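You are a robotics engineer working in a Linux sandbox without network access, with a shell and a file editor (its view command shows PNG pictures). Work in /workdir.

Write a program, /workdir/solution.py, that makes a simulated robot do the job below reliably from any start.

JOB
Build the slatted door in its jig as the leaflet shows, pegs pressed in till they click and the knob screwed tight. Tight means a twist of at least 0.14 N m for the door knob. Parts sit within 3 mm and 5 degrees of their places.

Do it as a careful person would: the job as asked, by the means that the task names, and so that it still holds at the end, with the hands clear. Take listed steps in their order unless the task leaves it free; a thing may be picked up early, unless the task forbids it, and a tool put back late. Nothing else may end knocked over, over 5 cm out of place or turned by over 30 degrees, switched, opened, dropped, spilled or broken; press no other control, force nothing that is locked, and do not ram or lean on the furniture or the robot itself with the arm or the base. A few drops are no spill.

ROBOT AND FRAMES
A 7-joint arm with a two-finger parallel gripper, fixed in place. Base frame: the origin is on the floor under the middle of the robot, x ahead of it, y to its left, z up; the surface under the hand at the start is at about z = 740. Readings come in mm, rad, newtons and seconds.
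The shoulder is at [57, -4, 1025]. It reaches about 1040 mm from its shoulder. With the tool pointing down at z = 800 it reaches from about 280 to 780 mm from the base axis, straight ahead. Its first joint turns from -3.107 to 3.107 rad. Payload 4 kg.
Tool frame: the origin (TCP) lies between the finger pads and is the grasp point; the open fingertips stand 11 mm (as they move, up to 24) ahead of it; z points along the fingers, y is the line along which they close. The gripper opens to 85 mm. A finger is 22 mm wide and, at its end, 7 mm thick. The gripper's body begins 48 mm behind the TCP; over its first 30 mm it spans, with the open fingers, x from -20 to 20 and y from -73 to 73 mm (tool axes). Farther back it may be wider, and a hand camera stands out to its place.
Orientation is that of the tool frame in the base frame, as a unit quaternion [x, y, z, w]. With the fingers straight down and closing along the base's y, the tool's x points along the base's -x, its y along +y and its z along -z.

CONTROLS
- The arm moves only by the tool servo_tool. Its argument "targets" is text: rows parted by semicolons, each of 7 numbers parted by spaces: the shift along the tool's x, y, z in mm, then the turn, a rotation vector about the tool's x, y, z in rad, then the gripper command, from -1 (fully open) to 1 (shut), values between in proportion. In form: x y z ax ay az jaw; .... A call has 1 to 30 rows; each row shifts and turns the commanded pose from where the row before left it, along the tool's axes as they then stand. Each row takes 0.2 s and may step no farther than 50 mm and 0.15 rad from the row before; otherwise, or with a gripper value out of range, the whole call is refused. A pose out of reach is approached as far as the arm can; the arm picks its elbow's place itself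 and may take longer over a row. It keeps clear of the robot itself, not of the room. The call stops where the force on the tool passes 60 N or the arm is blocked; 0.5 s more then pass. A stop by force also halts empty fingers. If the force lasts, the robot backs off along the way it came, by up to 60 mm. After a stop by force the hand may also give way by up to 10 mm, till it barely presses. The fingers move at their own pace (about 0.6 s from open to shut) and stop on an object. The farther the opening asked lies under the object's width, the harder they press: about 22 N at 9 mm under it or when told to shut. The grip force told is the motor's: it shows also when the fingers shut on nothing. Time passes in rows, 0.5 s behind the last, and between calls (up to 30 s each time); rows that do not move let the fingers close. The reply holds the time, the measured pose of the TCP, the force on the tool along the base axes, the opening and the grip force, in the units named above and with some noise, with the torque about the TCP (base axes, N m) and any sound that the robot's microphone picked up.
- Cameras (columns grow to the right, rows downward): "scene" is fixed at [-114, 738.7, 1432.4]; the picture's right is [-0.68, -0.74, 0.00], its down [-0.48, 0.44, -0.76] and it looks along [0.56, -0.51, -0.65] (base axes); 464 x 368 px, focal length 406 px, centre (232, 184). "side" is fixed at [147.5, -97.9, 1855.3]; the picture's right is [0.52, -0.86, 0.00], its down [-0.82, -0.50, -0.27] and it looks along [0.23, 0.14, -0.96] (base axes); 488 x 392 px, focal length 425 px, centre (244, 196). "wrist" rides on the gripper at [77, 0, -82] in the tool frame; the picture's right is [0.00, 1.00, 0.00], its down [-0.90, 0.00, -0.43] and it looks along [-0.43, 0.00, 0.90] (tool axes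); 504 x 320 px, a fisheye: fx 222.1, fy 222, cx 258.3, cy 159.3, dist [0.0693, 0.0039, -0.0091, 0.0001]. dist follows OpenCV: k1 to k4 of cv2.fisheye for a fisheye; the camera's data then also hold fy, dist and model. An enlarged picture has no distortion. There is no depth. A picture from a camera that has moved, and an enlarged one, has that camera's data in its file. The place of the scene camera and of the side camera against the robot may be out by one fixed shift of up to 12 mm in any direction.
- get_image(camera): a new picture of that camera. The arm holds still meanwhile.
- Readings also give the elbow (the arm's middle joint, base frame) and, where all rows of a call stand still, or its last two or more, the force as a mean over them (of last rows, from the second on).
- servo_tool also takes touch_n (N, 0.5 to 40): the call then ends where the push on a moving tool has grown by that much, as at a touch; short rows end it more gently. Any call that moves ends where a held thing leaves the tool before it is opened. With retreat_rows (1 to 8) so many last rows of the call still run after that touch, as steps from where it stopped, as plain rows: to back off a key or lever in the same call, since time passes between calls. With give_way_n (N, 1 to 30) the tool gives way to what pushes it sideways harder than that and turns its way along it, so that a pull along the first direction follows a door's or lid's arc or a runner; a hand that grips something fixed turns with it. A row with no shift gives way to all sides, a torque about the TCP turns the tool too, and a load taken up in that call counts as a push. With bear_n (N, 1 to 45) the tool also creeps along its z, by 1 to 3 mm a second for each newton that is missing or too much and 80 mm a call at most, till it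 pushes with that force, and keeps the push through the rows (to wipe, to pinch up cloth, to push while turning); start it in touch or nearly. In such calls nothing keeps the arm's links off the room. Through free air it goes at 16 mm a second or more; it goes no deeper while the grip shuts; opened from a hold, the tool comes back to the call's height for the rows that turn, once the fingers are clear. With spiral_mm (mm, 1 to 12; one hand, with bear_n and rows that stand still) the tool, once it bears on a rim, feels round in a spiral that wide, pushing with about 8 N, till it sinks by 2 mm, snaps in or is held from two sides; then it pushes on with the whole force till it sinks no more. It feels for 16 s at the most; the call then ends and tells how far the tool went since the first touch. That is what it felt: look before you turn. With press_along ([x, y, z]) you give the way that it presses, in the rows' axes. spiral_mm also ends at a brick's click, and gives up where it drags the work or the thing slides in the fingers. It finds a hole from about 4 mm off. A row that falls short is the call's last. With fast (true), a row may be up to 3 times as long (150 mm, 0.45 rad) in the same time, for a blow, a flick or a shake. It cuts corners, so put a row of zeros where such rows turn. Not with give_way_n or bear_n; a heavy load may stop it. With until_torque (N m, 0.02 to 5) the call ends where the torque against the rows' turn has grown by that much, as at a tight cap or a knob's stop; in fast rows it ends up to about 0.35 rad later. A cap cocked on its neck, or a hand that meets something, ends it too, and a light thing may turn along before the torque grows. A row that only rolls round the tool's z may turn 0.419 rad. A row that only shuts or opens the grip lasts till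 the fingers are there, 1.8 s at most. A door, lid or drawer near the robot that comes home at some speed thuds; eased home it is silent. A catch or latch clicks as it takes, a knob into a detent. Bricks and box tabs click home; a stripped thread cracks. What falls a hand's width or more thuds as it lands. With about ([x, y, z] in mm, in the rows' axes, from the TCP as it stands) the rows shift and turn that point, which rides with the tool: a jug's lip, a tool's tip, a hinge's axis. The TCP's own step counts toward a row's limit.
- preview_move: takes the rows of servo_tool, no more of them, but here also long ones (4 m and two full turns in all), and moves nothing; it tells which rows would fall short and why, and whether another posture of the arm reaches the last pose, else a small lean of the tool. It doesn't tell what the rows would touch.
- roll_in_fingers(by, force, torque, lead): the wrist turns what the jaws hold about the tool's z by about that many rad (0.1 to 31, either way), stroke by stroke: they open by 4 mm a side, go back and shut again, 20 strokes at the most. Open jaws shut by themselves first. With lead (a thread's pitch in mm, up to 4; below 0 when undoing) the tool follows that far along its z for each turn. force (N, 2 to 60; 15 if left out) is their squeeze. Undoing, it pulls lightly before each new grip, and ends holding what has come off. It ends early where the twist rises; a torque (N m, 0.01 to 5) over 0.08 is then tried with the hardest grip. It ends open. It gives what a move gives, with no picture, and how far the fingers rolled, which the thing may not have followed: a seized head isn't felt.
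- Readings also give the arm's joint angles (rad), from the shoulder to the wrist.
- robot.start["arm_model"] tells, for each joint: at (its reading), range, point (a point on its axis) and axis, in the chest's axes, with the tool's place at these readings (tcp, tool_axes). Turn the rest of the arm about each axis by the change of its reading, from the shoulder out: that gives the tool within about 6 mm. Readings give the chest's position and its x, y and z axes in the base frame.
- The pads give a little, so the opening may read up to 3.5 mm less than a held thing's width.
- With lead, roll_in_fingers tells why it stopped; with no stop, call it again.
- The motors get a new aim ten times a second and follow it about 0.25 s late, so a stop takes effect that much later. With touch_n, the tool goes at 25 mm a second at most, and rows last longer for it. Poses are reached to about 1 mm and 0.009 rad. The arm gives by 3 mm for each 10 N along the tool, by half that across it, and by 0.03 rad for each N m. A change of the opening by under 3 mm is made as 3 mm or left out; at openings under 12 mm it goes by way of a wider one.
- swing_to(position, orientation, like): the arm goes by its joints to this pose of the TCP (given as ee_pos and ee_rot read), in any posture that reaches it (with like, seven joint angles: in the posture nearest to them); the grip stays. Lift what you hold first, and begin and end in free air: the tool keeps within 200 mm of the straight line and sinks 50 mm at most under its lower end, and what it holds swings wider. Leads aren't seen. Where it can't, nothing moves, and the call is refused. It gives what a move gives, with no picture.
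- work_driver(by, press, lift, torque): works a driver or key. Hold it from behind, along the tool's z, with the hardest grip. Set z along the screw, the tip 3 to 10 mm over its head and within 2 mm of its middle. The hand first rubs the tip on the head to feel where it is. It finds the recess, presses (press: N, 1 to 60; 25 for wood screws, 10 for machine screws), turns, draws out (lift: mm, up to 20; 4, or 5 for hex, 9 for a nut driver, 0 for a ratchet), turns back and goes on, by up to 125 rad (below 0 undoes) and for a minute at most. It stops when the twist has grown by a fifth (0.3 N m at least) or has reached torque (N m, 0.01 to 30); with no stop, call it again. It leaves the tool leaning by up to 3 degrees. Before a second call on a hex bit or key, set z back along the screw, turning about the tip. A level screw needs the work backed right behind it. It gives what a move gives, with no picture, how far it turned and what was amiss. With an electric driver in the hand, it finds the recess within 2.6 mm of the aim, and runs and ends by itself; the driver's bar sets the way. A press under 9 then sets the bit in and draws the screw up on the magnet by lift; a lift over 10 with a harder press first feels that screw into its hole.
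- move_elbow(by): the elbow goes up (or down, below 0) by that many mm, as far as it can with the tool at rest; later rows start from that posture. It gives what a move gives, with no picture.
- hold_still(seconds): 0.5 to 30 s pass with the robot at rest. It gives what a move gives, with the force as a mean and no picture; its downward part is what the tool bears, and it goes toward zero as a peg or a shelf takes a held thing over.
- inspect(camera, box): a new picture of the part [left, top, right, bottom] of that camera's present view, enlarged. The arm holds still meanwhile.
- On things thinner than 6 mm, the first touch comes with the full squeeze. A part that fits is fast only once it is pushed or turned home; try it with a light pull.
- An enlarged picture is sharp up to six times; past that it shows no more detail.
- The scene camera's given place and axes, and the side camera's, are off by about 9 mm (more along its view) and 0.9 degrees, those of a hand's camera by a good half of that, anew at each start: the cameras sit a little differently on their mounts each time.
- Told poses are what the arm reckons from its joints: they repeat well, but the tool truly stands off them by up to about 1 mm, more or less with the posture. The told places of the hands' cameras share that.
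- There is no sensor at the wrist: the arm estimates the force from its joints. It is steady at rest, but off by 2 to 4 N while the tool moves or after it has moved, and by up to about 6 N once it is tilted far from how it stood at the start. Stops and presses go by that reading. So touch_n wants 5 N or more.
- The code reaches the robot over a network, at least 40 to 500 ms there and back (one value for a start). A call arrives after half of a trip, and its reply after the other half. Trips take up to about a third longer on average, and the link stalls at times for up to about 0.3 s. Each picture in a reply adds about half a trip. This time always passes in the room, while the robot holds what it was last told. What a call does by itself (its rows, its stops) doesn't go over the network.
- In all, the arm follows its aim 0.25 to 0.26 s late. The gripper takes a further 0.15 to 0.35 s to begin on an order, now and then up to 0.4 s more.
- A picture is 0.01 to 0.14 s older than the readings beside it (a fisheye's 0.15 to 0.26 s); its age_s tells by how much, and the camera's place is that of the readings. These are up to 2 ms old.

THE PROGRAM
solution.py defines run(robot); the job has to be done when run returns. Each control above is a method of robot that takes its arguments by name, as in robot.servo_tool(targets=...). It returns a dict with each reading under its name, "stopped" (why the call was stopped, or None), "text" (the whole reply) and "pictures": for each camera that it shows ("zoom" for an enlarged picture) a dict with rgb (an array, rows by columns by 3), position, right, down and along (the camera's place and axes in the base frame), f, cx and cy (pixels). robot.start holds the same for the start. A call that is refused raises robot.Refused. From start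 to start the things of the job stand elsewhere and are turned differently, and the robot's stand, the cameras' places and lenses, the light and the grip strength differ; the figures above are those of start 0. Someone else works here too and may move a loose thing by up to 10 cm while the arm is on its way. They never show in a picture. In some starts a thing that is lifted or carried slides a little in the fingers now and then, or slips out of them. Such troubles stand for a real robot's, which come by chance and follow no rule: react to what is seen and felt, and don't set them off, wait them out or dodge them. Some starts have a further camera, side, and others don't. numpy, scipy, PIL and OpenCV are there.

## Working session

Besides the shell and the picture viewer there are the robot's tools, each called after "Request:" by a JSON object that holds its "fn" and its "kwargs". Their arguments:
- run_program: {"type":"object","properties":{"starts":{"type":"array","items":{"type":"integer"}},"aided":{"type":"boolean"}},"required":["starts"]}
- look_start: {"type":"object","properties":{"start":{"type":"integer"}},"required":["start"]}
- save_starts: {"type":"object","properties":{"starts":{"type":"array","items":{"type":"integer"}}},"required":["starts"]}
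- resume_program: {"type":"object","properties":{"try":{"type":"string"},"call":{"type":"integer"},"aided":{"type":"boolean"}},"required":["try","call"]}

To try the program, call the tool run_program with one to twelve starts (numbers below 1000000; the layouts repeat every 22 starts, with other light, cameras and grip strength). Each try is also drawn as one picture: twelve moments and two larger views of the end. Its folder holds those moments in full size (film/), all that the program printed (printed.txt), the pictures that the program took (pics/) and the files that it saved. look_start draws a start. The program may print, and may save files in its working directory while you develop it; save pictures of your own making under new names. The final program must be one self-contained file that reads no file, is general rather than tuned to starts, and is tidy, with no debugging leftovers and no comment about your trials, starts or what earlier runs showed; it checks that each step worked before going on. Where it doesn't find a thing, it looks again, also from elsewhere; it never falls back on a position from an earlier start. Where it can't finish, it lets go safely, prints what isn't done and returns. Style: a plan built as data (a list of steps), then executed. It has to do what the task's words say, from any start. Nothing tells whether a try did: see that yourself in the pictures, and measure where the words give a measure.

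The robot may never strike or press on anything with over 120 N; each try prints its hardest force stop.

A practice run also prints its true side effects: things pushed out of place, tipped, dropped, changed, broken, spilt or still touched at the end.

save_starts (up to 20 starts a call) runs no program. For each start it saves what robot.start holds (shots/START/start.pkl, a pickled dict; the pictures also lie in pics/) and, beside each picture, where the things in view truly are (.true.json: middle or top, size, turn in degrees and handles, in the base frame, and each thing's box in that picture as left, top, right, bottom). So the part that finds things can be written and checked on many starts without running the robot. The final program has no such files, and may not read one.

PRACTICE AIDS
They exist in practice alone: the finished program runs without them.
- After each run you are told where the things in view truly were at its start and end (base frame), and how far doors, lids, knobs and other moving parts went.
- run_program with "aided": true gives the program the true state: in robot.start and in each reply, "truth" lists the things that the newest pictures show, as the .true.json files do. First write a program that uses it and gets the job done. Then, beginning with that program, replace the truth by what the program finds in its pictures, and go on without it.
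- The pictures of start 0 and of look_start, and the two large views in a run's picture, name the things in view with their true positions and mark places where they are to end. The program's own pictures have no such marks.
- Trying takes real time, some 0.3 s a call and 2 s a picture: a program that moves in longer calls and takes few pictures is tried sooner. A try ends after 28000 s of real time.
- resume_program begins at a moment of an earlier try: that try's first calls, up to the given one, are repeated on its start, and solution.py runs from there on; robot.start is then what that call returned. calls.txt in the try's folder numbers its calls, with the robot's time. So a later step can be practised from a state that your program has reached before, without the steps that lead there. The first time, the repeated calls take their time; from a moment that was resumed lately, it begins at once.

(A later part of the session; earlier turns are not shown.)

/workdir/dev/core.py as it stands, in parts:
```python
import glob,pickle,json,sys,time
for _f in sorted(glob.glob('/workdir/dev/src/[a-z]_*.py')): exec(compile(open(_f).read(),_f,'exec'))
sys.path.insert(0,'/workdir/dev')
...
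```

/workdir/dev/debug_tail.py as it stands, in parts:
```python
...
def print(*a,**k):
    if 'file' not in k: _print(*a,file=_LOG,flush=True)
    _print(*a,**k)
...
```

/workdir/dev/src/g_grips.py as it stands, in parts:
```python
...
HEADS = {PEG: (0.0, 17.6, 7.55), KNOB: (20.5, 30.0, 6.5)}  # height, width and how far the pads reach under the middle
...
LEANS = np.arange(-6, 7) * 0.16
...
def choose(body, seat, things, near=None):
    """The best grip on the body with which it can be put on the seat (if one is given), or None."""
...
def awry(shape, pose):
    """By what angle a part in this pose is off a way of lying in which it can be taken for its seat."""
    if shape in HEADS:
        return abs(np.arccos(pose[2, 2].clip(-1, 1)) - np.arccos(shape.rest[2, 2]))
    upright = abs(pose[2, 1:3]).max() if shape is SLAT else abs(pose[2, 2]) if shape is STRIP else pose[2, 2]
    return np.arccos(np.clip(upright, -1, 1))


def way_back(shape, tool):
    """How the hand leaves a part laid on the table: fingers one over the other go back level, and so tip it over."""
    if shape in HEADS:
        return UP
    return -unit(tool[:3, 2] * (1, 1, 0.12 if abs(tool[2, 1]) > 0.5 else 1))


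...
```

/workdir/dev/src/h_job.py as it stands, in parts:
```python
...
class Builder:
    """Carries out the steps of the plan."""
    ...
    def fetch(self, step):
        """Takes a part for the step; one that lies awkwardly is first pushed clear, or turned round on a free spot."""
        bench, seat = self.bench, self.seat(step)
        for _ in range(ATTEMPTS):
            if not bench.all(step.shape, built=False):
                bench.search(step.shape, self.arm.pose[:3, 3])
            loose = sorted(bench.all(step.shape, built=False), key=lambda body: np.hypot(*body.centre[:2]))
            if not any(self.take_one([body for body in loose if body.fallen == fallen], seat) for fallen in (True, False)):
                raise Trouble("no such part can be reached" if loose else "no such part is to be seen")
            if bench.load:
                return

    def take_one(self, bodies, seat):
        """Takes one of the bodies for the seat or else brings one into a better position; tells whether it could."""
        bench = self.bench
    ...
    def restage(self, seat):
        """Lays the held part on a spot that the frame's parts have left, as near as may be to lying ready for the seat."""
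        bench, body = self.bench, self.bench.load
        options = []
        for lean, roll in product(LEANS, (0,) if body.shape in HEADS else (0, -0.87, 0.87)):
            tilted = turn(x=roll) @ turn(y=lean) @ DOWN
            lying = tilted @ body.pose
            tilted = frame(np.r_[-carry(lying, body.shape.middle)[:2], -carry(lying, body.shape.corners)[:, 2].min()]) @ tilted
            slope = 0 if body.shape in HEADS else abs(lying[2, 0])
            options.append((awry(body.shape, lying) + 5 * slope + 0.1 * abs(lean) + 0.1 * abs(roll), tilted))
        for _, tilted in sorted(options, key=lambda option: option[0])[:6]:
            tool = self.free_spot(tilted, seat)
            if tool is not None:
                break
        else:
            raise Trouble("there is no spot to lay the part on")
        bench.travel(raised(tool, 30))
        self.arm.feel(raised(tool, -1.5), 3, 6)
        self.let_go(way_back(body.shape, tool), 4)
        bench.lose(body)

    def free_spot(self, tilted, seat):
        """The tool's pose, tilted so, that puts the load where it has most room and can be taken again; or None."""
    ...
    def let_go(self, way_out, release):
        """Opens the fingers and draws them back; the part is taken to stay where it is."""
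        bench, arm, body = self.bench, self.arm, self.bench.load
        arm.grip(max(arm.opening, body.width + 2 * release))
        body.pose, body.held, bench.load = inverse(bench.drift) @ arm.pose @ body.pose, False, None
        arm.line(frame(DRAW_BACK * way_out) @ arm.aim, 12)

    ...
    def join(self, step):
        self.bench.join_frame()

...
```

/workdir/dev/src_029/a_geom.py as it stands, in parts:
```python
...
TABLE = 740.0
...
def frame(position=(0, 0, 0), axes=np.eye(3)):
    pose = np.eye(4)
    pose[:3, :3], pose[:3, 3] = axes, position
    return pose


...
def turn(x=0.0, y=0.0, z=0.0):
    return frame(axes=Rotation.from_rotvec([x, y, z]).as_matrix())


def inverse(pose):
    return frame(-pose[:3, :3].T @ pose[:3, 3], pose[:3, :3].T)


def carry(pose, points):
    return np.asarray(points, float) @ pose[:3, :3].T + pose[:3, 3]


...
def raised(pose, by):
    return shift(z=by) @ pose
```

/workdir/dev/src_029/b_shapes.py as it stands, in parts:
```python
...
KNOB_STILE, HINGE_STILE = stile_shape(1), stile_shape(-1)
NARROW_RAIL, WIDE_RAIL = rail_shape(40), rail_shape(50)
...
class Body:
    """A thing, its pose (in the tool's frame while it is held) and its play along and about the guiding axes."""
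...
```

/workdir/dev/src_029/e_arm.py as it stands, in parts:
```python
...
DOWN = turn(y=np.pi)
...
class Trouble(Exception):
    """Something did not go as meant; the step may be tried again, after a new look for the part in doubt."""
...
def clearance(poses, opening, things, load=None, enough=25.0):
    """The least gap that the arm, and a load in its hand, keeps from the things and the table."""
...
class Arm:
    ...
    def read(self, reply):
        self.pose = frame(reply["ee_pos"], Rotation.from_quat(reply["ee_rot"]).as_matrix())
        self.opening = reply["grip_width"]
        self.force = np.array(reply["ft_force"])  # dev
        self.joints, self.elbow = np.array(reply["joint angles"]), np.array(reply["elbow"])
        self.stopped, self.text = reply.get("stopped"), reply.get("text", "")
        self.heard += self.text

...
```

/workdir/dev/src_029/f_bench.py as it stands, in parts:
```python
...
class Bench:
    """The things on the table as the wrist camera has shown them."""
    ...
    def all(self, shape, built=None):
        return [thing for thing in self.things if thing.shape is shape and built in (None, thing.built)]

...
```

```bash
cd /workdir && for s in 0 2 5 10 13 16 18; do echo "== $s"; grep "fallen\|SPOILED\|STEP\|^lay\|^spoil" runs/031_start$s/log.txt | cut -c1-110 ; done
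```

```text
== 0
lay the knob stile True
   fallen HINGE_STILE [13, 14, 15] 0.79 [428.59 281.44 761.59] up [-0.   -0.98  0.21] 0.69 [428.36 280.09 768.
   SPOILED HINGE_STILE [array([-0.  , -0.98,  0.21])]
   fallen HINGE_STILE [17, 18, 19] 0.91 [429.18 275.2  755.92] up [-0.   -0.26 -0.97] 0.78 [429.12 280.95 757.
   SPOILED HINGE_STILE [array([-0.  , -0.26, -0.97])]
   fallen HINGE_STILE [21, 22, 23] 0.98 [429.98 248.58 755.71] up [-0.   -0.26 -0.97] 0.87 [429.84 242.8  757.
   fallen HINGE_STILE [25, 26, 27] 0.98 [429.04 250.1  755.86] up [-0.   -0.26 -0.97] 0.87 [428.97 244.35 757.
   fallen HINGE_STILE [29, 30, 31] 0.97 [409.78 320.79 764.53] up [0. 1. 0.] 0.49 [409.78 316.74 765.09] up [ 
   fallen HINGE_STILE [33, 34, 35] 0.92 [358.17 282.71 759.29] up [ 0. -0.  1.] 0.58 [308.03 276.32 749.97] up
lay the hinge stile True
   fallen NARROW_RAIL [41, 42, 43] 0.98 [429.37 284.47 760.  ] up [-0. -1. -0.] 0.98 [429.36 284.47 760.  ] up
   SPOILED NARROW_RAIL [array([-0., -1., -0.])]
   fallen NARROW_RAIL [45, 46, 47] 0.95 [408.94 327.06 754.86] up [ 0. -0. -1.] 0.95 [408.94 327.06 754.86] up
   SPOILED NARROW_RAIL [array([ 0., -0., -1.])]
   fallen NARROW_RAIL [49, 50, 51] 0.99 [324.01 355.19 759.78] up [-0.  1.  0.] 0.99 [324.01 355.19 759.78] up
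   fallen NARROW_RAIL [53, 54, 55] 0.98 [409.17 327.33 755.01] up [-0.   -0.01  1.  ] 0.98 [409.17 327.33 755.
lay the narrow rail: the fingers met something
   fallen NARROW_RAIL [57, 58, 59] 0.97 [468.41 359.99 754.84] up [0.   0.01 1.  ] 0.97 [468.41 359.99 754.84]
lay the narrow rail True
   fallen WIDE_RAIL [65, 66, 67] 0.95 [325.03 353.09 764.93] up [ 0.  1. -0.] 0.95 [325.03 353.09 764.93] up [
   SPOILED WIDE_RAIL [array([ 0.,  1., -0.])]
   fallen WIDE_RAIL [69, 70, 71] 0.97 [270.35 416.18 754.84] up [ 0.  0. -1.] 0.97 [270.35 416.18 754.84] up [
   SPOILED WIDE_RAIL [array([ 0.,  0., -1.])]
   fallen WIDE_RAIL [73, 74, 75] 0.93 [266.62 414.22 765.13] up [-0.   -1.   -0.01] 0.93 [266.62 414.22 765.13
   fallen WIDE_RAIL [77, 78, 79] 0.99 [282.22 415.79 754.9 ] up [0. 0. 1.] 0.99 [282.22 415.79 754.9 ] up [-0.
lay the wide rail True
== 2
lay the knob stile True
   fallen HINGE_STILE [13, 14, 15] 0.83 [459.76 131.12 761.91] up [-0.   -0.98  0.21] 0.73 [459.6  129.81 768.
   SPOILED HINGE_STILE [array([-0.  , -0.98,  0.21])]
   fallen HINGE_STILE [17, 18, 19] 0.97 [527.71 104.3  755.81] up [ 0.   -0.26 -0.97] 0.84 [527.87  98.48 757.
   SPOILED HINGE_STILE [array([ 0.  , -0.26, -0.97])]
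   fallen HINGE_STILE [21, 22, 23] 1.00 [530.65 129.05 764.96] up [-0.  1. -0.] 0.51 [570.84 137.94 764.9 ] up
   fallen HINGE_STILE [25, 26, 27] 0.94 [460.55 132.78 759.24] up [-0.  0.  1.] 0.54 [410.21 132.33 750.4 ] up
lay the hinge stile True
   fallen NARROW_RAIL [33, 34, 35] 1.00 [459.9  128.75 759.99] up [0. 1. 0.] 1.00 [459.9  128.75 759.99] up [-
   SPOILED NARROW_RAIL [array([0., 1., 0.])]
   fallen NARROW_RAIL [37, 38, 39] 0.97 [384.49 195.98 754.97] up [-0. -0. -1.] 0.97 [384.49 195.98 754.97] up
   SPOILED NARROW_RAIL [array([-0., -0., -1.])]
   fallen NARROW_RAIL [41, 42, 43] 0.99 [456.46 185.25 760.2 ] up [-0. -1.  0.] 0.99 [456.46 185.25 760.2 ] up
   fallen NARROW_RAIL [45, 46, 47] 0.99 [386.95 193.71 755.32] up [-0.   -0.01  1.  ] 0.99 [386.95 193.71 755.
lay the narrow rail True
   fallen WIDE_RAIL [53, 54, 55] 0.97 [407.85 295.67 764.98] up [-0. -1.  0.] 0.97 [407.85 295.67 764.98] up [
   SPOILED WIDE_RAIL [array([-0., -1.,  0.])]
   fallen WIDE_RAIL [57, 58, 59] 0.98 [415.78 288.42 754.69] up [-0.  0. -1.] 0.98 [415.78 288.42 754.69] up [
   SPOILED WIDE_RAIL [array([-0.,  0., -1.])]
   fallen WIDE_RAIL [61, 62, 63] 0.98 [405.44 298.01 765.05] up [ 0. -1.  0.] 0.98 [405.44 298.01 765.05] up [
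   fallen WIDE_RAIL [65, 66, 67] 1.00 [432.7  270.34 755.14] up [-0.  0.  1.] 1.00 [432.7  270.34 755.13] up [
lay the wide rail: the fingers met something
   fallen WIDE_RAIL [69, 70, 71] 1.00 [458.22 330.95 754.96] up [-0. -0.  1.] 1.00 [458.22 330.95 754.96] up [
lay the wide rail True
== 5
lay the knob stile True
   fallen HINGE_STILE [13, 14, 15] 0.98 [471.92 245.22 765.07] up [-0.    1.   -0.01] 0.49 [431.86 235.96 765.
   SPOILED HINGE_STILE [array([-0.  ,  1.  , -0.01])]
   fallen HINGE_STILE [17, 18, 19] 1.00 [473.58 221.12 764.38] up [-0.    0.64 -0.77] 0.68 [473.55 220.78 766.
   SPOILED HINGE_STILE [array([-0.  ,  0.64, -0.77])]
   fallen HINGE_STILE [21, 22, 23] 0.93 [470.06 239.53 759.7 ] up [0. 0. 1.] 0.56 [419.66 233.99 750.42] up [-
lay the hinge stile True
   fallen NARROW_RAIL [29, 30, 31] 1.00 [473.28 235.58 760.43] up [ 0. -1.  0.] 1.00 [473.28 235.58 760.43] up
   SPOILED NARROW_RAIL [array([ 0., -1.,  0.])]
   fallen NARROW_RAIL [33, 34, 35] 0.96 [456.82 278.59 754.91] up [ 0. -0. -1.] 0.96 [456.82 278.59 754.91] up
   SPOILED NARROW_RAIL [array([ 0., -0., -1.])]
   fallen NARROW_RAIL [37, 38, 39] 0.98 [348.61 346.35 760.41] up [-0.  1. -0.] 0.98 [348.61 346.35 760.41] up
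   fallen NARROW_RAIL [41, 42, 43] 0.99 [456.64 276.65 755.44] up [ 0.   -0.01  1.  ] 0.99 [456.64 276.65 755.
lay the narrow rail True
spoil the arm stopped short (stopped in row 7: the held thing left the tool; the commanded pose is now the mea
   fallen WIDE_RAIL [49, 50, 51] 0.99 [395.92 442.57 755.44] up [-0.  0.  1.] 0.99 [395.92 442.57 755.44] up [
lay the wide rail: the part did not go in as it was held
lay the wide rail True
== 10
lay the knob stile True
   fallen HINGE_STILE [13, 14, 15] 0.82 [406.55 288.89 761.89] up [ 0.   -0.98  0.2 ] 0.72 [406.31 287.62 768.
   SPOILED HINGE_STILE [array([ 0.  , -0.98,  0.2 ])]
   fallen HINGE_STILE [17, 18, 19] 0.94 [407.94 283.71 755.99] up [ 0.   -0.26 -0.97] 0.80 [407.85 289.47 757.
   SPOILED HINGE_STILE [array([ 0.  , -0.26, -0.97])]
   fallen HINGE_STILE [21, 22, 23] 0.98 [442.63 336.59 765.09] up [-0.  1. -0.] 0.53 [402.51 327.54 765.02] up
   fallen HINGE_STILE [25, 26, 27] 0.93 [406.4  287.3  759.28] up [ 0. -0.  1.] 0.57 [356.32 280.88 750.15] up
lay the hinge stile True
   fallen NARROW_RAIL [33, 34, 35] 0.98 [374.19 335.9  759.66] up [-0.    1.    0.01] 0.98 [374.19 335.9  759.
   SPOILED NARROW_RAIL [array([-0.  ,  1.  ,  0.01])]
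   fallen NARROW_RAIL [37, 38, 39] 0.97 [373.51 344.01 754.82] up [-0.  0. -1.] 0.97 [373.51 344.01 754.82] up
   SPOILED NARROW_RAIL [array([-0.,  0., -1.])]
lay the narrow rail: the fingers did not close on the part
   fallen NARROW_RAIL [41, 42, 43] 0.96 [451.74 280.59 754.88] up [-0.  0. -1.] 0.96 [451.74 280.59 754.88] up
   fallen NARROW_RAIL [45, 46, 47] 0.99 [407.16 296.08 760.  ] up [0.   1.   0.01] 0.99 [407.16 296.08 760.  ]
   fallen NARROW_RAIL [49, 50, 51] 0.97 [374.03 341.82 755.22] up [-0.    0.01  1.  ] 0.97 [374.03 341.82 755.
lay the narrow rail True
   fallen WIDE_RAIL [57, 58, 59] 0.97 [407.42 291.48 764.95] up [ 0. -1. -0.] 0.97 [407.42 291.48 764.95] up [
   SPOILED WIDE_RAIL [array([ 0., -1., -0.])]
   fallen WIDE_RAIL [61, 62, 63] 0.83 [379.57 346.81 754.97] up [-0. -0. -1.] 0.83 [379.57 346.81 754.97] up [
   SPOILED WIDE_RAIL [array([-0., -0., -1.])]
   fallen WIDE_RAIL [65, 66, 67] 0.99 [407.97 294.15 765.15] up [0.   1.   0.01] 0.99 [407.97 294.15 765.15] u
   fallen WIDE_RAIL [69, 70, 71] 1.00 [385.05 341.53 755.26] up [0. 0. 1.] 1.00 [385.05 341.53 755.26] up [-0.
lay the wide rail True
== 13
lay the knob stile True
   fallen HINGE_STILE [13, 14, 15] 0.98 [427.51 204.63 765.12] up [ 0.  1. -0.] 0.51 [387.3  195.93 765.08] up
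   SPOILED HINGE_STILE [array([ 0.,  1., -0.])]
   fallen HINGE_STILE [17, 18, 19] 0.90 [495.02 155.91 756.32] up [-0.   -0.26 -0.97] 0.80 [494.79 161.7  758.
   fallen PEG [17, 18, 19] 0.77 [503.97 116.61 749.3 ] up [-0.97 -0.12  0.2 ] 0.75 [504.01 116.54 749.39] up [
   SPOILED HINGE_STILE [array([-0.  , -0.26, -0.97])]
   fallen HINGE_STILE [21, 22, 23] 0.99 [426.02 197.38 765.15] up [0. 1. 0.] 0.57 [375.96 206.47 765.14] up [0
lay the hinge stile: the part was not where it had been
   fallen HINGE_STILE [25, 26, 27] 0.97 [480.09 280.37 765.07] up [-0.  1. -0.] 0.52 [430.02 289.67 765.16] up
   fallen HINGE_STILE [29, 30, 31] 0.93 [426.93 192.53 759.83] up [-0.  0.  1.] 0.54 [416.86 186.38 758.79] up
lay the hinge stile True
   fallen NARROW_RAIL [37, 38, 39] 0.96 [401.64 262.2  760.33] up [-0.  1.  0.] 0.96 [401.64 262.19 760.33] up
   SPOILED NARROW_RAIL [array([-0.,  1.,  0.])]
   fallen NARROW_RAIL [41, 42, 43] 0.96 [422.27 241.45 755.02] up [ 0.  0. -1.] 0.96 [422.27 241.45 755.02] up
   SPOILED NARROW_RAIL [array([ 0.,  0., -1.])]
   fallen NARROW_RAIL [45, 46, 47] 0.96 [428.59 234.82 760.2 ] up [-0.  1. -0.] 0.96 [428.59 234.82 760.2 ] up
   fallen NARROW_RAIL [49, 50, 51] 0.99 [418.8  245.2  755.26] up [0. 0. 1.] 0.99 [418.8  245.2  755.26] up [-
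lay the narrow rail True
   fallen WIDE_RAIL [57, 58, 59] 0.93 [354.68 340.04 765.15] up [-0. -1.  0.] 0.93 [354.68 340.04 765.15] up [
   SPOILED WIDE_RAIL [array([-0., -1.,  0.])]
   fallen WIDE_RAIL [61, 62, 63] 0.97 [343.34 350.74 755.12] up [-0.  0. -1.] 0.97 [343.34 350.74 755.12] up [
   SPOILED WIDE_RAIL [array([ 0.,  0., -1.])]
   fallen WIDE_RAIL [65, 66, 67] 0.87 [353.59 340.58 765.35] up [-0. -1.  0.] 0.87 [353.59 340.58 765.35] up [
   fallen WIDE_RAIL [69, 70, 71] 1.00 [346.37 348.02 755.35] up [ 0. -0.  1.] 1.00 [346.37 348.02 755.35] up [
lay the wide rail True
== 16
lay the knob stile: the arm stopped short (stopped in row 7: the held thing left the tool; the commanded pose 
   fallen KNOB_STILE [9, 10, 11] 0.93 [203.82 467.83 760.57] up [0. 0. 1.] 0.43 [169.34 430.79 750.27] up [ 0.
lay the knob stile True
   fallen HINGE_STILE [17, 18, 19] 0.97 [124.64 448.19 765.4 ] up [-0.  1. -0.] 0.52 [102.58 413.52 765.47] up
   SPOILED HINGE_STILE [array([-0.,  1., -0.])]
   fallen HINGE_STILE [21, 22, 23] 0.95 [123.65 450.66 756.48] up [-0.   -0.26 -0.97] 0.91 [127.73 446.63 758.
   SPOILED HINGE_STILE [array([-0.  , -0.25, -0.97])]
   fallen HINGE_STILE [25, 26, 27] 0.92 [104.06 467.19 759.77] up [-0.  0.  1.] 0.56 [ 99.72 471.37 759.91] up
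lay the hinge stile True
   fallen NARROW_RAIL [33, 34, 35] 0.98 [ 27.57 511.15 760.09] up [0.   1.   0.01] 0.98 [ 27.57 511.15 760.09]
   SPOILED NARROW_RAIL [array([0.  , 1.  , 0.01])]
   fallen NARROW_RAIL [37, 38, 39] 0.95 [ 16.79 520.65 755.11] up [ 0. -0. -1.] 0.95 [ 16.79 520.65 755.11] up
   SPOILED NARROW_RAIL [array([ 0., -0., -1.])]
   fallen NARROW_RAIL [41, 42, 43] 0.98 [ 25.78 510.46 760.58] up [-0.  1.  0.] 0.98 [ 25.78 510.46 760.58] up
   fallen NARROW_RAIL [45, 46, 47] 0.97 [ 17.39 518.46 755.23] up [-0.    0.02  1.  ] 0.97 [ 17.39 518.46 755.
lay the narrow rail True
   fallen WIDE_RAIL [53, 54, 55] 0.99 [ 24.2  511.77 765.42] up [-0. -1.  0.] 0.99 [ 24.2  511.77 765.42] up [
   SPOILED WIDE_RAIL [array([-0., -1.,  0.])]
   fallen WIDE_RAIL [57, 58, 59] 0.94 [ 22.45 514.33 754.64] up [ 0.  0. -1.] 0.94 [ 22.45 514.33 754.64] up [
   SPOILED WIDE_RAIL [array([ 0.,  0., -1.])]
   fallen WIDE_RAIL [61, 62, 63] 0.96 [  1.99 532.99 755.23] up [-0. -0. -1.] 0.96 [  1.99 532.99 755.23] up [
   fallen WIDE_RAIL [65, 66, 67] 0.98 [ 27.57 509.69 765.47] up [ 0. -1.  0.] 0.98 [ 27.57 509.69 765.47] up [
   fallen WIDE_RAIL [69, 70, 71] 0.98 [ 16.96 518.41 755.49] up [ 0. -0.  1.] 0.98 [ 16.96 518.41 755.49] up [
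lay the wide rail True
== 18
lay the knob stile True
   fallen HINGE_STILE [14, 15, 16] 0.99 [480.4  105.19 765.04] up [-0.  1. -0.] 0.53 [530.55  96.32 765.05] up
   SPOILED HINGE_STILE [array([-0.,  1., -0.])]
   fallen HINGE_STILE [18, 19, 20] 0.98 [481.87 153.43 756.35] up [-0.   -0.25 -0.97] 0.92 [481.95 147.58 757.
   SPOILED HINGE_STILE [array([-0.  , -0.25, -0.97])]
   fallen HINGE_STILE [22, 23, 24] 0.99 [481.03 102.12 764.97] up [ 0.  1. -0.] 0.51 [521.28 110.82 764.96] up
   fallen HINGE_STILE [26, 27, 28] 0.93 [481.61 138.58 759.59] up [0. 0. 1.] 0.52 [471.53 132.48 758.58] up [-
lay the hinge stile True
   fallen NARROW_RAIL [34, 35, 36] 1.00 [480.95 144.8  760.1 ] up [-0. -1.  0.] 1.00 [480.95 144.8  760.1 ] up
   SPOILED NARROW_RAIL [array([-0., -1.,  0.])]
   fallen NARROW_RAIL [38, 39, 40] 0.98 [481.27 133.28 754.92] up [-0.  0. -1.] 0.98 [481.27 133.28 754.92] up
   SPOILED NARROW_RAIL [array([-0.,  0., -1.])]
   fallen NARROW_RAIL [42, 43, 44] 1.00 [480.64 148.51 760.03] up [-0. -1. -0.] 1.00 [480.64 148.51 760.03] up
   fallen NARROW_RAIL [46, 47, 48] 1.00 [480.84 137.07 755.15] up [-0.  0.  1.] 1.00 [480.84 137.07 755.15] up
lay the narrow rail True
   fallen WIDE_RAIL [54, 55, 56] 0.95 [417.23 289.55 765.17] up [-0.  1.  0.] 0.95 [417.23 289.55 765.17] up [
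   SPOILED WIDE_RAIL [array([-0.,  1.,  0.])]
   fallen WIDE_RAIL [58, 59, 60] 0.98 [377.73 274.24 755.  ] up [-0. -0. -1.] 0.98 [377.73 274.24 755.  ] up [
   SPOILED WIDE_RAIL [array([-0., -0., -1.])]
   fallen WIDE_RAIL [62, 63, 64] 0.97 [441.57 264.97 754.89] up [ 0.  0. -1.] 0.97 [441.57 264.97 754.89] up [
   fallen WIDE_RAIL [66, 67, 68] 0.97 [416.63 290.59 765.  ] up [-0. -1.  0.] 0.97 [416.63 290.59 765.  ] up [
   fallen WIDE_RAIL [70, 71, 72] 1.00 [436.57 270.75 755.27] up [-0.  0.  1.] 1.00 [436.57 270.75 755.27] up [
lay the wide rail True
```

```bash
cd /workdir && cat dev/w8.py | head -30; cat > dev/y1.py <<'E'
import sys,pickle,os
os.chdir('/tmp')
src=''.join(open(f).read() for f in sorted(__import__('glob').glob('/workdir/dev/src/[a-z]_*.py')))+open('/workdir/dev/debug_tail.py').read()
exec(src)
def load(path):
    d=pickle.load(open(path,'rb'));out=[]
    for nm,pose,held,built,tone,play in d['things']:
        t=Body(globals()[nm],pose,play,held);t.built=built;out.append(t)
    return out
run_,n,shape=sys.argv[1],int(sys.argv[2]),globals()[sys.argv[3]]
things=load(f'/workdir/runs/{run_}/view{n:03d}.pkl');first=load(f'/workdir/runs/{run_}/view008.pkl')
b=Builder.__new__(Builder);bench=b.bench=Bench.__new__(Bench);bench.things=things
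upto=[KNOB_STILE,HINGE_STILE,NARROW_RAIL,WIDE_RAIL];upto=upto[:upto.index(shape)+1]
b.vacated=[p for t in first if t.shape in upto for p in carry(t.pose,[(x,0,0) for x in (-70,0,70)])]
body=bench.all(shape)[0];c=choose(body,None,things)
bench.load=body;body.pose=inverse(c.tool)@body.pose@c.twin;body.held=True;body.width=c.width
options=[]
for lean, roll in product(LEANS, (0, -0.87, 0.87)):
    tilted = turn(x=roll) @ turn(y=lean) @ DOWN
    lying = tilted @ body.pose
    tilted = frame(np.r_[-carry(lying, body.shape.middle)[:2], -carry(lying, body.shape.corners)[:, 2].min()]) @ tilted
    options.append((awry(body.shape, lying) + 5*abs(lying[2,0])+0.1 * abs(lean) + 0.1 * abs(roll), tilted,lean,roll))
for cost,tilted,lean,roll in sorted(options,key=lambda o:o[0])[:6]:
    tool=b.free_spot(tilted,None)
    print('%.2f lean %.2f roll %.2f'%(cost,lean,roll),(tilted@body.pose)[2,:3],None if tool is None else (tool[:3,3],tool[:3,2],carry(tool@body.pose,body.shape.middle)), 'clear',clearance([raised(frame((450,0,TABLE))@tilted,5)],body.width+8,[]))
E
python3 dev/y1.py 031_start7 25 HINGE_STILE; python3 dev/y1.py 031_start0 20 HINGE_STILE;python3 dev/y1.py 031_start16 60 WIDE_RAIL; python3 dev/y1.py 031_start18 61 WIDE_RAIL
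```

```text
exec(open('/workdir/dev/core.py').read())
for run,n in (('013_start0',34),('013_start6',51)):
    th=loadview(run,n).things
    for b in th:
        if b.shape is PEG and not b.built and b.centre[2]<760:
            t=time.time();c=choose(b,None,th);print(run,pp(b.pose),c and (c.merit,c[2:],stance(c.tool)),time.time()-t)
for sp in (-np.pi/2,np.pi/2):
    T=overlooking(np.array([433,45,752.]),sp);print((T@MOUNT0)[:3,2:].T,posture(T),leeway(T),stance(T))
2.36 lean 0.00 roll -0.87 [ 0.   -0.76 -0.64] (array([454.34, 308.46, 786.3 ]), array([-0.  ,  0.76, -0.64]), array([456.51, 326.87, 766.85])) clear 13.012248691578293
2.36 lean 0.00 roll 0.87 [-0.    0.76 -0.64] None clear 7.459035248565215
2.88 lean -0.16 roll -0.87 [-0.1  -0.76 -0.64] (array([504.93, 277.71, 794.83]), array([ 0.16, -0.75, -0.64]), array([507.02, 259.3 , 775.38])) clear 21.275115702707126
2.88 lean 0.16 roll 0.87 [ 0.1   0.76 -0.64] (array([462.9 , 305.12, 790.59]), array([-0.16,  0.75, -0.64]), array([456.51, 326.87, 776.17])) clear 16.949929772594032
2.88 lean -0.16 roll 0.87 [-0.1   0.76 -0.64] (array([454.42, 304.59, 790.01]), array([ 0.16,  0.75, -0.64]), array([456.51, 326.87, 775.14])) clear 16.45338480341843
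2.88 lean 0.16 roll -0.87 [ 0.1  -0.76 -0.64] (array([450.13, 308.99, 794.49]), array([ 0.16,  0.75, -0.64]), array([456.51, 326.87, 775.48])) clear 20.84706719013093
2.36 lean 0.00 roll -0.87 [ 0.   -0.76 -0.64] (array([431.18, 283.62, 786.3 ]), array([ 0.  , -0.76, -0.64]), array([429.01, 265.21, 766.85])) clear 13.012248691578293
2.36 lean 0.00 roll 0.87 [-0.    0.76 -0.64] (array([410.87, 314.74, 780.75]), array([ 0.  ,  0.76, -0.64]), array([408.69, 337.01, 765.88])) clear 7.459035248565328
2.88 lean -0.16 roll -0.87 [-0.1  -0.76 -0.64] (array([410.79, 318.6 , 794.83]), array([-0.16,  0.75, -0.64]), array([408.69, 337.01, 775.38])) clear 21.275115702707126
2.88 lean 0.16 roll 0.87 [ 0.1   0.76 -0.64] (array([415.08, 315.26, 790.59]), array([-0.16,  0.75, -0.64]), array([408.69, 337.01, 776.17])) clear 16.949929772594146
2.88 lean 0.16 roll -0.87 [ 0.1  -0.76 -0.64] (array([346.88, 322.75, 794.49]), array([-0.42,  0.65, -0.64]), array([338.75, 339.91, 775.48])) clear 20.84706719013093
2.88 lean -0.16 roll 0.87 [-0.1   0.76 -0.64] (array([353.03, 322.67, 790.01]), array([-0.42,  0.65, -0.64]), array([338.75, 339.91, 775.14])) clear 16.453384803418658
2.36 lean 0.00 roll -0.87 [ 0.    0.76 -0.64] (array([ 29.15, 505.28, 782.4 ]), array([-0.54,  0.54, -0.64]), array([ 17.85, 516.82, 768.78])) clear 7.622285104276671
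2.36 lean 0.00 roll 0.87 [-0.   -0.76 -0.64] (array([ 29.39, 505.53, 782.4 ]), array([-0.54,  0.54, -0.64]), array([ 17.85, 516.82, 768.78])) clear 7.622285104276557
2.88 lean -0.16 roll 0.87 [ 0.1  -0.76 -0.64] (array([  4.3 , 507.79, 793.32]), array([ 0.65,  0.42, -0.64]), array([ 17.85, 516.82, 779.85])) clear 18.648016886954565
2.88 lean 0.16 roll -0.87 [-0.1   0.76 -0.64] (array([  4.09, 508.07, 793.29]), array([ 0.65,  0.42, -0.64]), array([ 17.85, 516.82, 779.85])) clear 18.13842057499471
2.88 lean 0.16 roll 0.87 [-0.1  -0.76 -0.64] (array([  9.09, 503.06, 793.29]), array([ 0.42,  0.65, -0.64]), array([ 17.85, 516.82, 779.85])) clear 18.13842057499471
2.88 lean -0.16 roll -0.87 [ 0.1   0.76 -0.64] (array([  8.82, 503.28, 793.32]), array([ 0.42,  0.65, -0.64]), array([ 17.85, 516.82, 779.85])) clear 18.258271260320384
2.36 lean 0.00 roll -0.87 [ 0.   -0.76 -0.64] (array([421.01, 284.14, 782.4 ]), array([ 0.54, -0.54, -0.64]), array([432.3 , 272.59, 768.78])) clear 7.622285104276443
2.36 lean 0.00 roll 0.87 [-0.    0.76 -0.64] (array([420.76, 283.89, 782.4 ]), array([ 0.54, -0.54, -0.64]), array([432.3 , 272.59, 768.78])) clear 7.622285104276557
2.88 lean -0.16 roll -0.87 [-0.1  -0.76 -0.64] (array([418.76, 281.62, 793.32]), array([ 0.65, -0.42, -0.64]), array([432.3 , 272.59, 779.85])) clear 18.258271260320157
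2.88 lean 0.16 roll -0.87 [ 0.1  -0.76 -0.64] (array([416.38, 276.13, 793.29]), array([ 0.75, -0.16, -0.64]), array([432.3 , 272.59, 779.85])) clear 18.138420574994484
2.88 lean 0.16 roll 0.87 [ 0.1   0.76 -0.64] (array([418.54, 281.35, 793.29]), array([ 0.65, -0.42, -0.64]), array([432.3 , 272.59, 779.85])) clear 18.13842057499471
2.88 lean -0.16 roll 0.87 [-0.1   0.76 -0.64] (array([416.34, 275.79, 793.32]), array([ 0.75, -0.16, -0.64]), array([432.3 , 272.59, 779.85])) clear 18.64801688695468
```

```bash
cd /workdir && python3 - <<'E'
p='dev/src/h_job.py';s=open(p).read()
s=s.replace('''        self.let_go(way_back(body.shape, tool), 4)
''','''        self.let_go(way_back(body.shape, tool), 4 if body.shape in HEADS else 2)
''')
s=s.replace('''            if bench.load:
                return

''','''            if bench.load:
                return
        raise Trouble("the part does not come to lie so that it can be taken")

''')
open(p,'w').write(s)
E
cat dev/src/d_find.py
```

```text
# ---------------------------------------------------------------- finding things anew


@lru_cache(maxsize=None)
def upper_samples(shape, roll, count=90):
    """Samples round the faces that look up when the shape is rolled so about its length."""
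    up = turn(x=roll)[2, :3]
    points, along, first, second = shape.edges.transpose(1, 0, 2)
    swap = ((second - first) @ up > 0)[:, None]
    face, other = np.where(swap, second, first), np.where(swap, first, second)
    keep = (face @ up > 0.4) & (other @ up < 0.3)
    lengthwise = abs(along[:, 0]) > 0.99
    for kind in (lengthwise, ~lengthwise):
        members = np.flatnonzero(keep & kind)
        keep[members] = np.arange(len(members)) % max(1, round(2 * len(members) / count)) == 0
    return Samples(points[keep], along[keep], Shape.outward(face, other)[keep], np.ones(keep.sum()))


@lru_cache(maxsize=None)
def long_edge(shape, roll, side):
    """The y and z of the rolled shape's long upper edge toward side * y."""
    samples = upper_samples(shape, roll)
    points, outward = carry(turn(x=roll), samples.points), carry(turn(x=roll), samples.outward)
    return points[np.argmax(side * points[:, 1] + 100 * side * outward[:, 1]), 1:]


def segments(view, tone):
    """The picture's straight edges, as pairs of pixels with the brighter side on their left."""
    grey = (view.toned(tone) + 60 * (tone != PALE)).clip(0, 255).astype(np.uint8)
    lines = cv2.createLineSegmentDetector().detect(grey)[0]
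    return [] if lines is None else [line for line in lines.reshape(-1, 2, 2) if np.linalg.norm(line[1] - line[0]) >= 12]


def on_line(views, shape, roll, side, a, b):
    """The pose, and its score, in which one long edge of the rolled shape runs through the points a and b."""
    length, span = shape.high[0] - shape.low[0], np.linalg.norm(b - a)
    if not 0.14 * length < span < length + 12 or np.hypot(*a[:2]) > 1150:
        return 0.0, None
    samples, along = upper_samples(shape, roll), side * (a - b) / span
    pose = flat(*(a + b) / 2, np.arctan2(along[1], along[0])) @ turn(y=-np.arcsin(along[2]))
    pose = pose @ shift(0, *-long_edge(shape, roll, side)) @ turn(x=roll)
    slides = np.arange(-8 - (length - span) / 2, 8 + (length - span) / 2, 2.5)
    score = 0.0
    for view in views:
        places, _, normals, _ = view.edges(pose, samples._replace(points=samples.points + slides[:, None, None] * (1, 0, 0)))
        pixels = view.pixels(places)
        seen = (view.fall(shape.tone, 1.5, pixels, normals) / 6).clip(-0.3, 1)
        score = score + np.where(view.inside(pixels), seen, 0.1).mean(1) / len(views)
    return score.max(), pose @ shift(slides[score.argmax()])


def leading(guesses, least, count):
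    """The poses of the best guesses, without repeats."""
    poses = []
    for score, pose in sorted(guesses, key=lambda guess: -guess[0]):
        if score > least and len(poses) < count and not any(alike(pose, other, 4, 0.1) for other in poses):
            poses.append(pose)
    return poses


def resting_bars(view, shape):
    """Poses in which the shape rests as usual, with a long upper edge on a straight edge of the picture."""
    guesses = [on_line([view], shape, 0.0, side, *view.on_level(line, TABLE + shape.rest[2, 3] + long_edge(shape, 0.0, side)[1]))
               for line, side in product(segments(view, shape.tone), (-1, 1))]
    return leading(guesses, 0.3, 24 if shape is SLAT else 6)


def strange_lines(views, known):
    """The ends of those straight edges over the table that the views agree on and that no known thing has."""
    heights, shares = TABLE + np.arange(1, 90, 1.5), np.linspace(0.05, 0.95, 12)[:, None]
    lines = []
    for view in views:
        for line in (line for line in segments(view, PALE) if np.linalg.norm(line[1] - line[0]) > 24):
            ends = np.array([view.on_level(line, z) for z in heights])
            a, b = (ends[index.ravel(), k] for k, index in enumerate(np.indices((len(heights),) * 2)))
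            gentle = abs(unit(b - a)[:, 2]) < 0.65
            points = a[gentle, None] * (1 - shares) + b[gentle, None] * shares
            score = 0.0
            for other in (other for other in views if other is not view):
                pixels = other.pixels(points)
                normals = unit(pixels[:, -1:] - pixels[:, :1])[..., ::-1] * (-1, 1)
                score = score + np.sqrt((other.fall(PALE, 1.2, pixels, normals) / 15).clip(0, 1)).mean(1) / (len(views) - 1)
            best = points[score.argmax()]
            gaps = [thing.shape.gap(carry(inverse(thing.pose), best)) for thing in known]
            if score.max() > 0.3 and (np.min([best[:, 2] - TABLE, *gaps], axis=0) > 2).mean() > 0.5:
                lines.append(best[[0, -1]])
    return lines


def fallen_bars(views, shape, known):
    """Poses in which the shape lies any way, with a long edge on a line that the views show."""
    rolls = np.arange(12 if shape in (SLAT, STRIP) else 24) * np.pi / 12
    guesses = [on_line(views, shape, roll, side, a, b) for a, b in strange_lines(views, known) for roll in rolls for side in (-1, 1)]
    return leading(guesses, 0.15, 30)


def resting_spots(view, shape, known):
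    """Poses that rest the shape on a small walnut-coloured spot which no known thing accounts for."""
    red, green, _ = cv2.GaussianBlur(view.rgb, (0, 0), 1.0).transpose(2, 0, 1)
    mask = ((red > 1.22 * green) & (red > green + 8)).astype(np.uint8)
    for body in known:
        corners = carry(body.at(view.tool), body.shape.corners)
        if (carry(inverse(view.camera), corners)[:, 2] > 10).all():
            cv2.fillConvexPoly(mask, cv2.convexHull(view.pixels(corners).astype(np.int32)), 0)
    mask = cv2.morphologyEx(mask, cv2.MORPH_OPEN, np.ones((3, 3), np.uint8))
    _, _, stats, middles = cv2.connectedComponentsWithStats(mask)
    middle = carry(shape.rest, shape.corners.mean(0) / 2 + shape.middle / 2)
    poses = []
    for area, place in zip(stats[1:, cv2.CC_STAT_AREA], view.on_level(middles[1:], TABLE + middle[2])):
        size = area * (carry(inverse(view.camera), place)[2] / view.focal) ** 2
        if 0.15 < size / shape.radius ** 2 < 3.5 and np.hypot(*place[:2]) < 1150:
            yaws = ANY_TURN if shape is PEG else [0]
            poses += [flat(*place[:2], TABLE, yaw) @ shift(-middle[0], -middle[1]) @ shape.rest for yaw in yaws]
    return poses


def fallen_spots(views, shape, known):
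    """Poses that put the shape, turned any way, where all views show a walnut-coloured spot."""
    middle = views[0].on_level(views[0].size[None] / 2, TABLE)[0]
    across = np.arange(-220, 221, 3.0)
    cells = np.stack(np.meshgrid(across, across, np.arange(6, 58, 3.0)), -1).reshape(len(across), -1, 3) + middle
    seen = []
    for view in views:
        walnut = view.toned(RUDDY)
        walnut = np.where(cv2.dilate(walnut, np.ones((5, 5))) < 89, walnut, 0).clip(0)
        spots = cv2.GaussianBlur(walnut, (0, 0), view.focal / 90) - cv2.GaussianBlur(walnut, (0, 0), view.focal / 24)
        seen.append(cv2.remap(spots, view.pixels(cells).astype(np.float32), None, cv2.INTER_LINEAR).ravel())
    seen = np.sort(seen, axis=0)
    score, cells = seen[0] + seen[1] + 0.2 * seen[-1], cells.reshape(-1, 3)
    cells, score = cells[score > 3], score[score > 3]
    for thing in known:
        score[thing.shape.gap(carry(inverse(thing.pose), cells)) < (5 if thing.shape.tone == WALNUT else 1)] = 0
    turns = [turn(z=yaw) @ turn(y=tilt) for yaw in ANY_TURN for tilt in (1.0, 1.4, 1.9)] + [np.eye(4), turn(y=np.pi)]
    guesses = []
    while len(guesses) < 6 * len(turns) and score.any():
        cell = cells[score.argmax()]
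        score[np.linalg.norm(cells - cell, axis=1) < 22] = 0
        guesses += [settled(views, Body(shape, frame(cell) @ turned @ frame(-shape.middle))) for turned in turns]
    return leading(guesses, 0.15, 30)


def settled(views, body):
    """The best score and pose of a small body, among shifts of up to 12 mm."""
    shifts = box(*[np.arange(-12, 13, 3)] * 2, np.arange(-9, 10, 4.5))
    total, count = np.zeros(len(shifts)), 0
    for view in views:
        samples = view.visible(body, ())
        if len(samples.points):
            places, _, normals, _ = view.edges(body.pose, samples)
            total += np.sqrt((view.fall(RUDDY, 2.0, view.pixels(places + shifts[:, None]), normals) / 8).clip(0, 1)).sum(1)
            count += len(places)
    total[shifts[:, 2] < TABLE - 3 - carry(body.pose, body.shape.corners)[:, 2].min()] = 0
    return total.max() / max(count, 100), frame(shifts[total.argmax()]) @ body.pose


def fully_seen(shape):
    """About how many samples a picture of the whole shape has at the least."""
    return 45 if shape.tone == WALNUT else min(0.25 * len(shape.edges), 150)


def standing(views, body, others, within):
    """How well the views bear out the whole body, from 0 to 1."""
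    shares, counts = np.array([view.agreement(body, others, within) for view in views]).T
    return shares @ counts / max(counts.sum(), 1) * min(1.0, counts.max() / fully_seen(body.shape)) ** 0.5


def buried(a, points, b):
    """The share of one body's points that lie inside another, but for a slat in the rack or a peg in a hole."""
    shapes = {a.shape, b.shape}
    slotted = shapes == {SLAT, RACK} or any(p.shape is PEG and p.pose[2, 2] > 0.9 and q.shape.tone != WALNUT
                                            for p, q in ((a, b), (b, a)))
    if slotted or np.linalg.norm(a.centre - b.centre) > a.shape.radius + b.shape.radius:
        return 0.0
    return (b.shape.gap(carry(inverse(b.pose) @ a.pose, points)) < -0.5).mean()


def overlap(a, b):
    return buried(a, a.shape.core, b) > 0 or buried(b, b.shape.core, a) > 0


def find(views, wanted, known, within=1.0, least=0.6):
    """New bodies for the wanted shapes (a list, with repeats) where they rest as usual, best matches first."""
    rated = []
    for shape, view in product(dict.fromkeys(wanted), views):
        spots = shape.tone == WALNUT
        for pose in resting_spots(view, shape, known) if spots else resting_bars(view, shape):
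            body = Body(shape, pose)
            if any(other.shape is not RACK and other.shape.gap(carry(inverse(other.pose), body.centre)) < 0 for other in known):
                continue
            fit([view], [body], known, (5, 2.5) if spots else (4,))
            tried = any(other.shape is shape and alike(other.pose, body.pose, 2, 0.1) for _, other in rated)
            if not tried and view.agreement(body, known, 1.5 * within)[0] > least - 0.1:
                fit(views, [body], known, (3 * within, 1.5 * within))
                rated.append((standing(views, body, known, within), body))
    found, wanted = [], list(wanted)
    for score, body in sorted(rated, key=lambda pair: -pair[0]):
        if score > least and body.shape in wanted and not any(overlap(body, other) for other in known + found):
            log("found", NAMES[body.shape], "%.2f" % score, pp(body.pose))
            found.append(body)
            wanted.remove(body.shape)
    return found


def find_fallen(views, shape, known):
    """Bodies of the shape that lie any way, from views far apart, with their scores."""
    rated, tones = [], (RUDDY, ANY_TONE) if shape.tone == WALNUT else (PALE, PALE)
    for pose in (fallen_spots if shape.tone == WALNUT else fallen_bars)(views, shape, known):
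        body, score = Body(shape, pose, TUMBLED), 0.0
        for tone in tones:
            body.tone = tone
            fit(views, [body], known, (3, 1.5, 1) if score else (6, 3, 2))
            score += standing(views, body, known, 0.8 if score else 1.5) / 2
            if score < 0.2 or any(alike(other.pose, body.pose, 1, 0.05) for _, other in rated):
                break
        else:
            inner = np.vstack([shape.core, (shape.core + shape.middle) / 2])
            sunk = (carry(body.pose, inner)[:, 2] < TABLE - 1).mean() + sum(buried(body, inner, other) for other in known)
            outline = carry(body.pose, shape.outline)
            support = min([outline[:, 2].min() - TABLE] + [b.shape.gap(carry(inverse(b.pose), outline)).min() for b in known])
            rated.append((score - min(0.6, 4 * sunk) - 0.15 * (support > 5), body))
    return rated
```

```bash
cd /workdir && cat dev/src/c_vision.py
```

```text
# ---------------------------------------------------------------- fitting models to pictures

Samples = namedtuple("Samples", "points along outward weight")


class Lens:
    """Where the wrist camera sits on the tool."""

    def __init__(self, mount):
        self.mount = mount


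class View:
    """An undistorted picture of the wrist camera, with the tool's pose and the hand that it shows."""

    def __init__(self, picture, tool, hand, lens):
        self.told, self.tool, self.hand, self.lens = tool, tool, hand, lens
        self.focal, self.centre = picture["f"], np.array([picture["cx"], picture["cy"]]) - 0.5
        self.rgb = np.asarray(picture["rgb"], np.float32)
        self.size = np.array(self.rgb.shape[1::-1])
        self.slopes = {}

    @property
    def camera(self):
        return self.tool @ self.lens.mount

    def pixels(self, points):
        seen = carry(inverse(self.camera), points)
        return seen[..., :2] / np.maximum(seen[..., 2:], 1.0) * self.focal + self.centre

    def inside(self, pixels):
        return ((pixels > 3) & (pixels < self.size - 4)).all(-1)

    def on_level(self, pixels, z):
        """Where the rays through the pixels meet the level z."""
        rays = np.c_[(pixels - self.centre) / self.focal, np.ones(len(pixels))] @ self.camera[:3, :3].T
        return self.camera[:3, 3] + rays * (z - self.camera[2, 3]) / np.minimum(rays[:, 2:], -1e-3)

    def toned(self, tone):
        if tone == RUDDY:
            ratio = np.log(cv2.GaussianBlur(self.rgb, (0, 0), 0.7) + 4) @ np.float32((1, -1, 0))
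            return np.interp(ratio, (-0.3, 0.25, 0.6), (-60, 0, 90)).astype(np.float32)
        return self.rgb @ np.float32(tone)

    def fall(self, tone, blur, pixels, normals):
        """How steeply the picture darkens along the normals, less what it changes across them."""
        if tone == ANY_TONE:
            return np.max([self.fall(mix, blur, pixels, way * normals) for mix in (WALNUT, DARK) for way in (-1, 1)], 0)
        if (tone, blur) not in self.slopes:
            smooth = cv2.GaussianBlur(self.toned(tone), (0, 0), blur)
            self.slopes[tone, blur] = np.dstack([cv2.Scharr(smooth, -1, *d) for d in ((1, 0), (0, 1))]) / 32
        slope = cv2.remap(self.slopes[tone, blur], pixels.astype(np.float32), None, cv2.INTER_LINEAR)
        return -dot(slope, normals) - 0.7 * abs(slope[..., 0] * normals[..., 1] - slope[..., 1] * normals[..., 0])

    def edges(self, pose, samples):
        """For each sample: its place, the edge's normal in space and in the picture, and pixels to the mm."""
        points = carry(pose, samples.points)
        camera = self.camera
        rays = points - camera[:3, 3]
        across = unit(np.cross(rays, samples.along @ pose[:3, :3].T))
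        across *= np.sign(dot(across, samples.outward @ pose[:3, :3].T))[..., None]
        normals = across @ camera[:3, :2]
        scale = self.focal / np.maximum(rays @ camera[:3, 2] * np.linalg.norm(normals, axis=-1), 1.0)
        return points, across, unit(normals), scale

    def visible(self, body, others, reach=1.0):
        """The samples of the body's edges that this picture should show, with no like edge within the reach."""
        pose, eye = body.at(self.tool), self.camera[:3, 3]
        points, along, first, second = body.shape.edges.transpose(1, 0, 2)
        up, world = pose[2, :3], carry(pose, points)
        back = unit(carry(inverse(pose), eye) - points)
        facing = np.array([dot(first, back), dot(second, back)])
        front = facing > 0
        swap = np.where(front.all(0), (second - first) @ up > 0, front[1])[:, None]
        face, other = np.where(swap, second, first), np.where(swap, first, second)
        crease = front.all(0) & ((face - other) @ up > 0.6) & (body.tone == PALE)
        keep = (crease | (front[0] != front[1])) & self.inside(self.pixels(world))
        steep = abs(facing).argmin(0)
        depth = abs(np.where(steep[:, None], first, second)) @ (body.shape.high - body.shape.low)
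        sliver = np.choose(steep, facing) * depth
        keep &= (sliver < 0.4) | (sliver > 2 * reach + 0.5) | (dot(face, other) > 0.6)
        keep &= abs(dot(along, back)) < 0.97
        if not body.held:
            keep &= (world[:, 2] > carry(pose, body.shape.corners)[:, 2].min() + 2.5) | (face @ up > 0.4)
        outward = Shape.outward(face, other)
        outward = np.where((dot(face, other) > 0.6)[:, None], face, outward)
        probes = carry(pose, points + 1.6 * face + 0.3 * outward)
        for thing in {body, self.hand, *others}:
            local = inverse(thing.at(self.tool))
            near = keep & self.passes(eye, probes, carry(thing.at(self.tool), thing.shape.middle), thing.shape.radius)
            keep[near] = ~thing.shape.hides(carry(local, eye), carry(local, probes[near]))
        if body.shape.tone == WALNUT:
            beyond = (points + 0.5 * outward - 60 * back)[keep]
            keep[keep] = ~body.shape.hides(carry(inverse(pose), eye), beyond)
        weight = np.where(crease, 0.5, 1.0) * np.where((face @ up > 0.5) | (body.tone != PALE), 1.0, 0.5)
        return Samples(points[keep], along[keep], outward[keep], weight[keep])

    @staticmethod
    def passes(eye, points, middle, radius):
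        return np.linalg.norm(np.cross(unit(points - eye), middle - eye), axis=1) < radius

    def match(self, body, samples, reach):
        """How many mm outside each sample the picture's edge lies, and how clear that edge is (0 to 1)."""
        points, _, normals, scale = self.edges(body.at(self.tool), samples)
        span = np.clip(reach * scale, 2.0, 45.0)[:, None]
        steps = np.arange(-np.ceil(span.max()) - 1, np.ceil(span.max()) + 2)
        lines = self.pixels(points)[:, None] + steps[:, None] * normals[:, None]
        fall = self.fall(body.tone, 0.8 if body.tone == PALE else 1.2, lines, normals[:, None])
        before, here, after = fall[:, :-2], fall[:, 1:-1], fall[:, 2:]
        steps = steps[1:-1]
        merit = np.sqrt(here.clip(0)) * np.exp(-0.7 * (steps / span) ** 2)
        merit *= (here >= before) & (here > after) & (abs(steps) <= span)
        best = np.arange(len(points)), merit.argmax(1)
        fine = 0.5 * (after - before)[best] / np.maximum((2 * here - before - after)[best], 1e-6)
        clear = np.where(merit[best] > 0, (here[best] - 1.5) / 6, 0).clip(0, 1)
        return (steps[best[1]] + fine.clip(-0.5, 0.5)) / scale, clear

    def agreement(self, body, others, within=0.8):
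        """The share of the body's visible edges that the picture bears out, and the number of samples."""
        samples = self.visible(body, others)
        if len(samples.points) < 8:
            return 0.0, 0
        offset, clear = self.match(body, samples, within * 1.5)
        _, _, normals, scale = self.edges(body.at(self.tool), samples)
        good = (abs(offset) < np.maximum(within, 1.2 / scale)) * np.minimum(1, 2 * clear)
        sector = np.round(np.arctan2(*(normals @ self.bearing(body)).T) * 2 / np.pi) % 4
        weight = samples.weight / np.sqrt([(sector == s).sum() for s in sector])
        return good @ weight / weight.sum(), len(good)

    def bearing(self, body):
        """Axes in the picture along and across the body."""
        pose = body.at(self.tool)
        x, y = unit(np.diff(self.pixels(carry(pose, [(0, 0, 0), (1, 0, 0)])), axis=0))[0]
        return np.array([[x, -y], [y, x]])


def fit(views, bodies, others=(), reaches=(6, 3, 1.5, 0.8), calibrate=False):
    """Moves the bodies, each within its play, until their edges lie on those in the views.

    In each view the tool may stand a little off its told pose, and with calibrate the
    camera's place on the tool is found as well.
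    """
    lens = views[0].lens
    plays = [body.play for body in bodies]
    plays += [(0.6,) * 3 + (0.0015,) * 3 for _ in views]
    plays += [(6.0,) * 3 + (0.015,) * 3 if calibrate else (1e-6,) * 6]
    stiffness = np.r_[np.ravel(plays), [0.3] * len(views)] ** -2.0
    moved = np.zeros(len(stiffness))
    biases = slice(6 * len(plays), None)
    for view in views:
        view.tool = view.told
    for reach in reaches:
        pairs = [(v, b, view.visible(body, [*bodies, *others], reach))
                 for v, view in enumerate(views) for b, body in enumerate(bodies)]
        for _ in range(3):
            normal, pull = np.diag(stiffness), -stiffness * moved
            for v, b, samples in pairs:
                if len(samples.points) < 4:
                    continue
                view, body = views[v], bodies[b]
                pose = body.at(view.tool)
                offset, clear = view.match(body, samples, reach)
                points, across, _, scale = view.edges(pose, samples)
                offset -= moved[biases][v] / scale
                weight = clear * samples.weight / (1 + (offset / np.maximum(reach / 3, 0.7 / scale)) ** 2) ** 2
                weight /= (0.8 / scale) ** 2 + 0.3 ** 2
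                pivot = frame(pose[:3, 3], view.tool[:3, :3] if body.held else body.guide)
                movers = [(b, pivot, 1), (len(bodies) + v, view.tool, body.held - 1), (len(plays) - 1, view.camera, -1)]
                rows = np.hstack([sign * np.c_[across @ axes[:3, :3], np.cross(points - axes[:3, 3], across) @ axes[:3, :3]]
                                  for _, axes, sign in movers] + [1 / scale[:, None]])
                columns = [6 * m + i for m, _, _ in movers for i in range(6)] + [biases.start + v]
                normal[np.ix_(columns, columns)] += rows.T @ (rows * weight[:, None])
                pull[columns] += rows.T @ (weight * offset)
            step = np.linalg.solve(normal, pull)
            moved += step
            motions = step[:biases.start].reshape(-1, 6)
            for body, motion in zip(bodies, motions):
                along, about = motion.reshape(2, 3) @ body.guide.T
                body.pose = frame(body.pose[:3, 3] + along, turn(*about)[:3, :3] @ body.pose[:3, :3])
            for view, motion in zip(views, motions[len(bodies):]):
                view.tool = view.tool @ to_pose(motion)
            lens.mount = lens.mount @ to_pose(motions[-1])
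```

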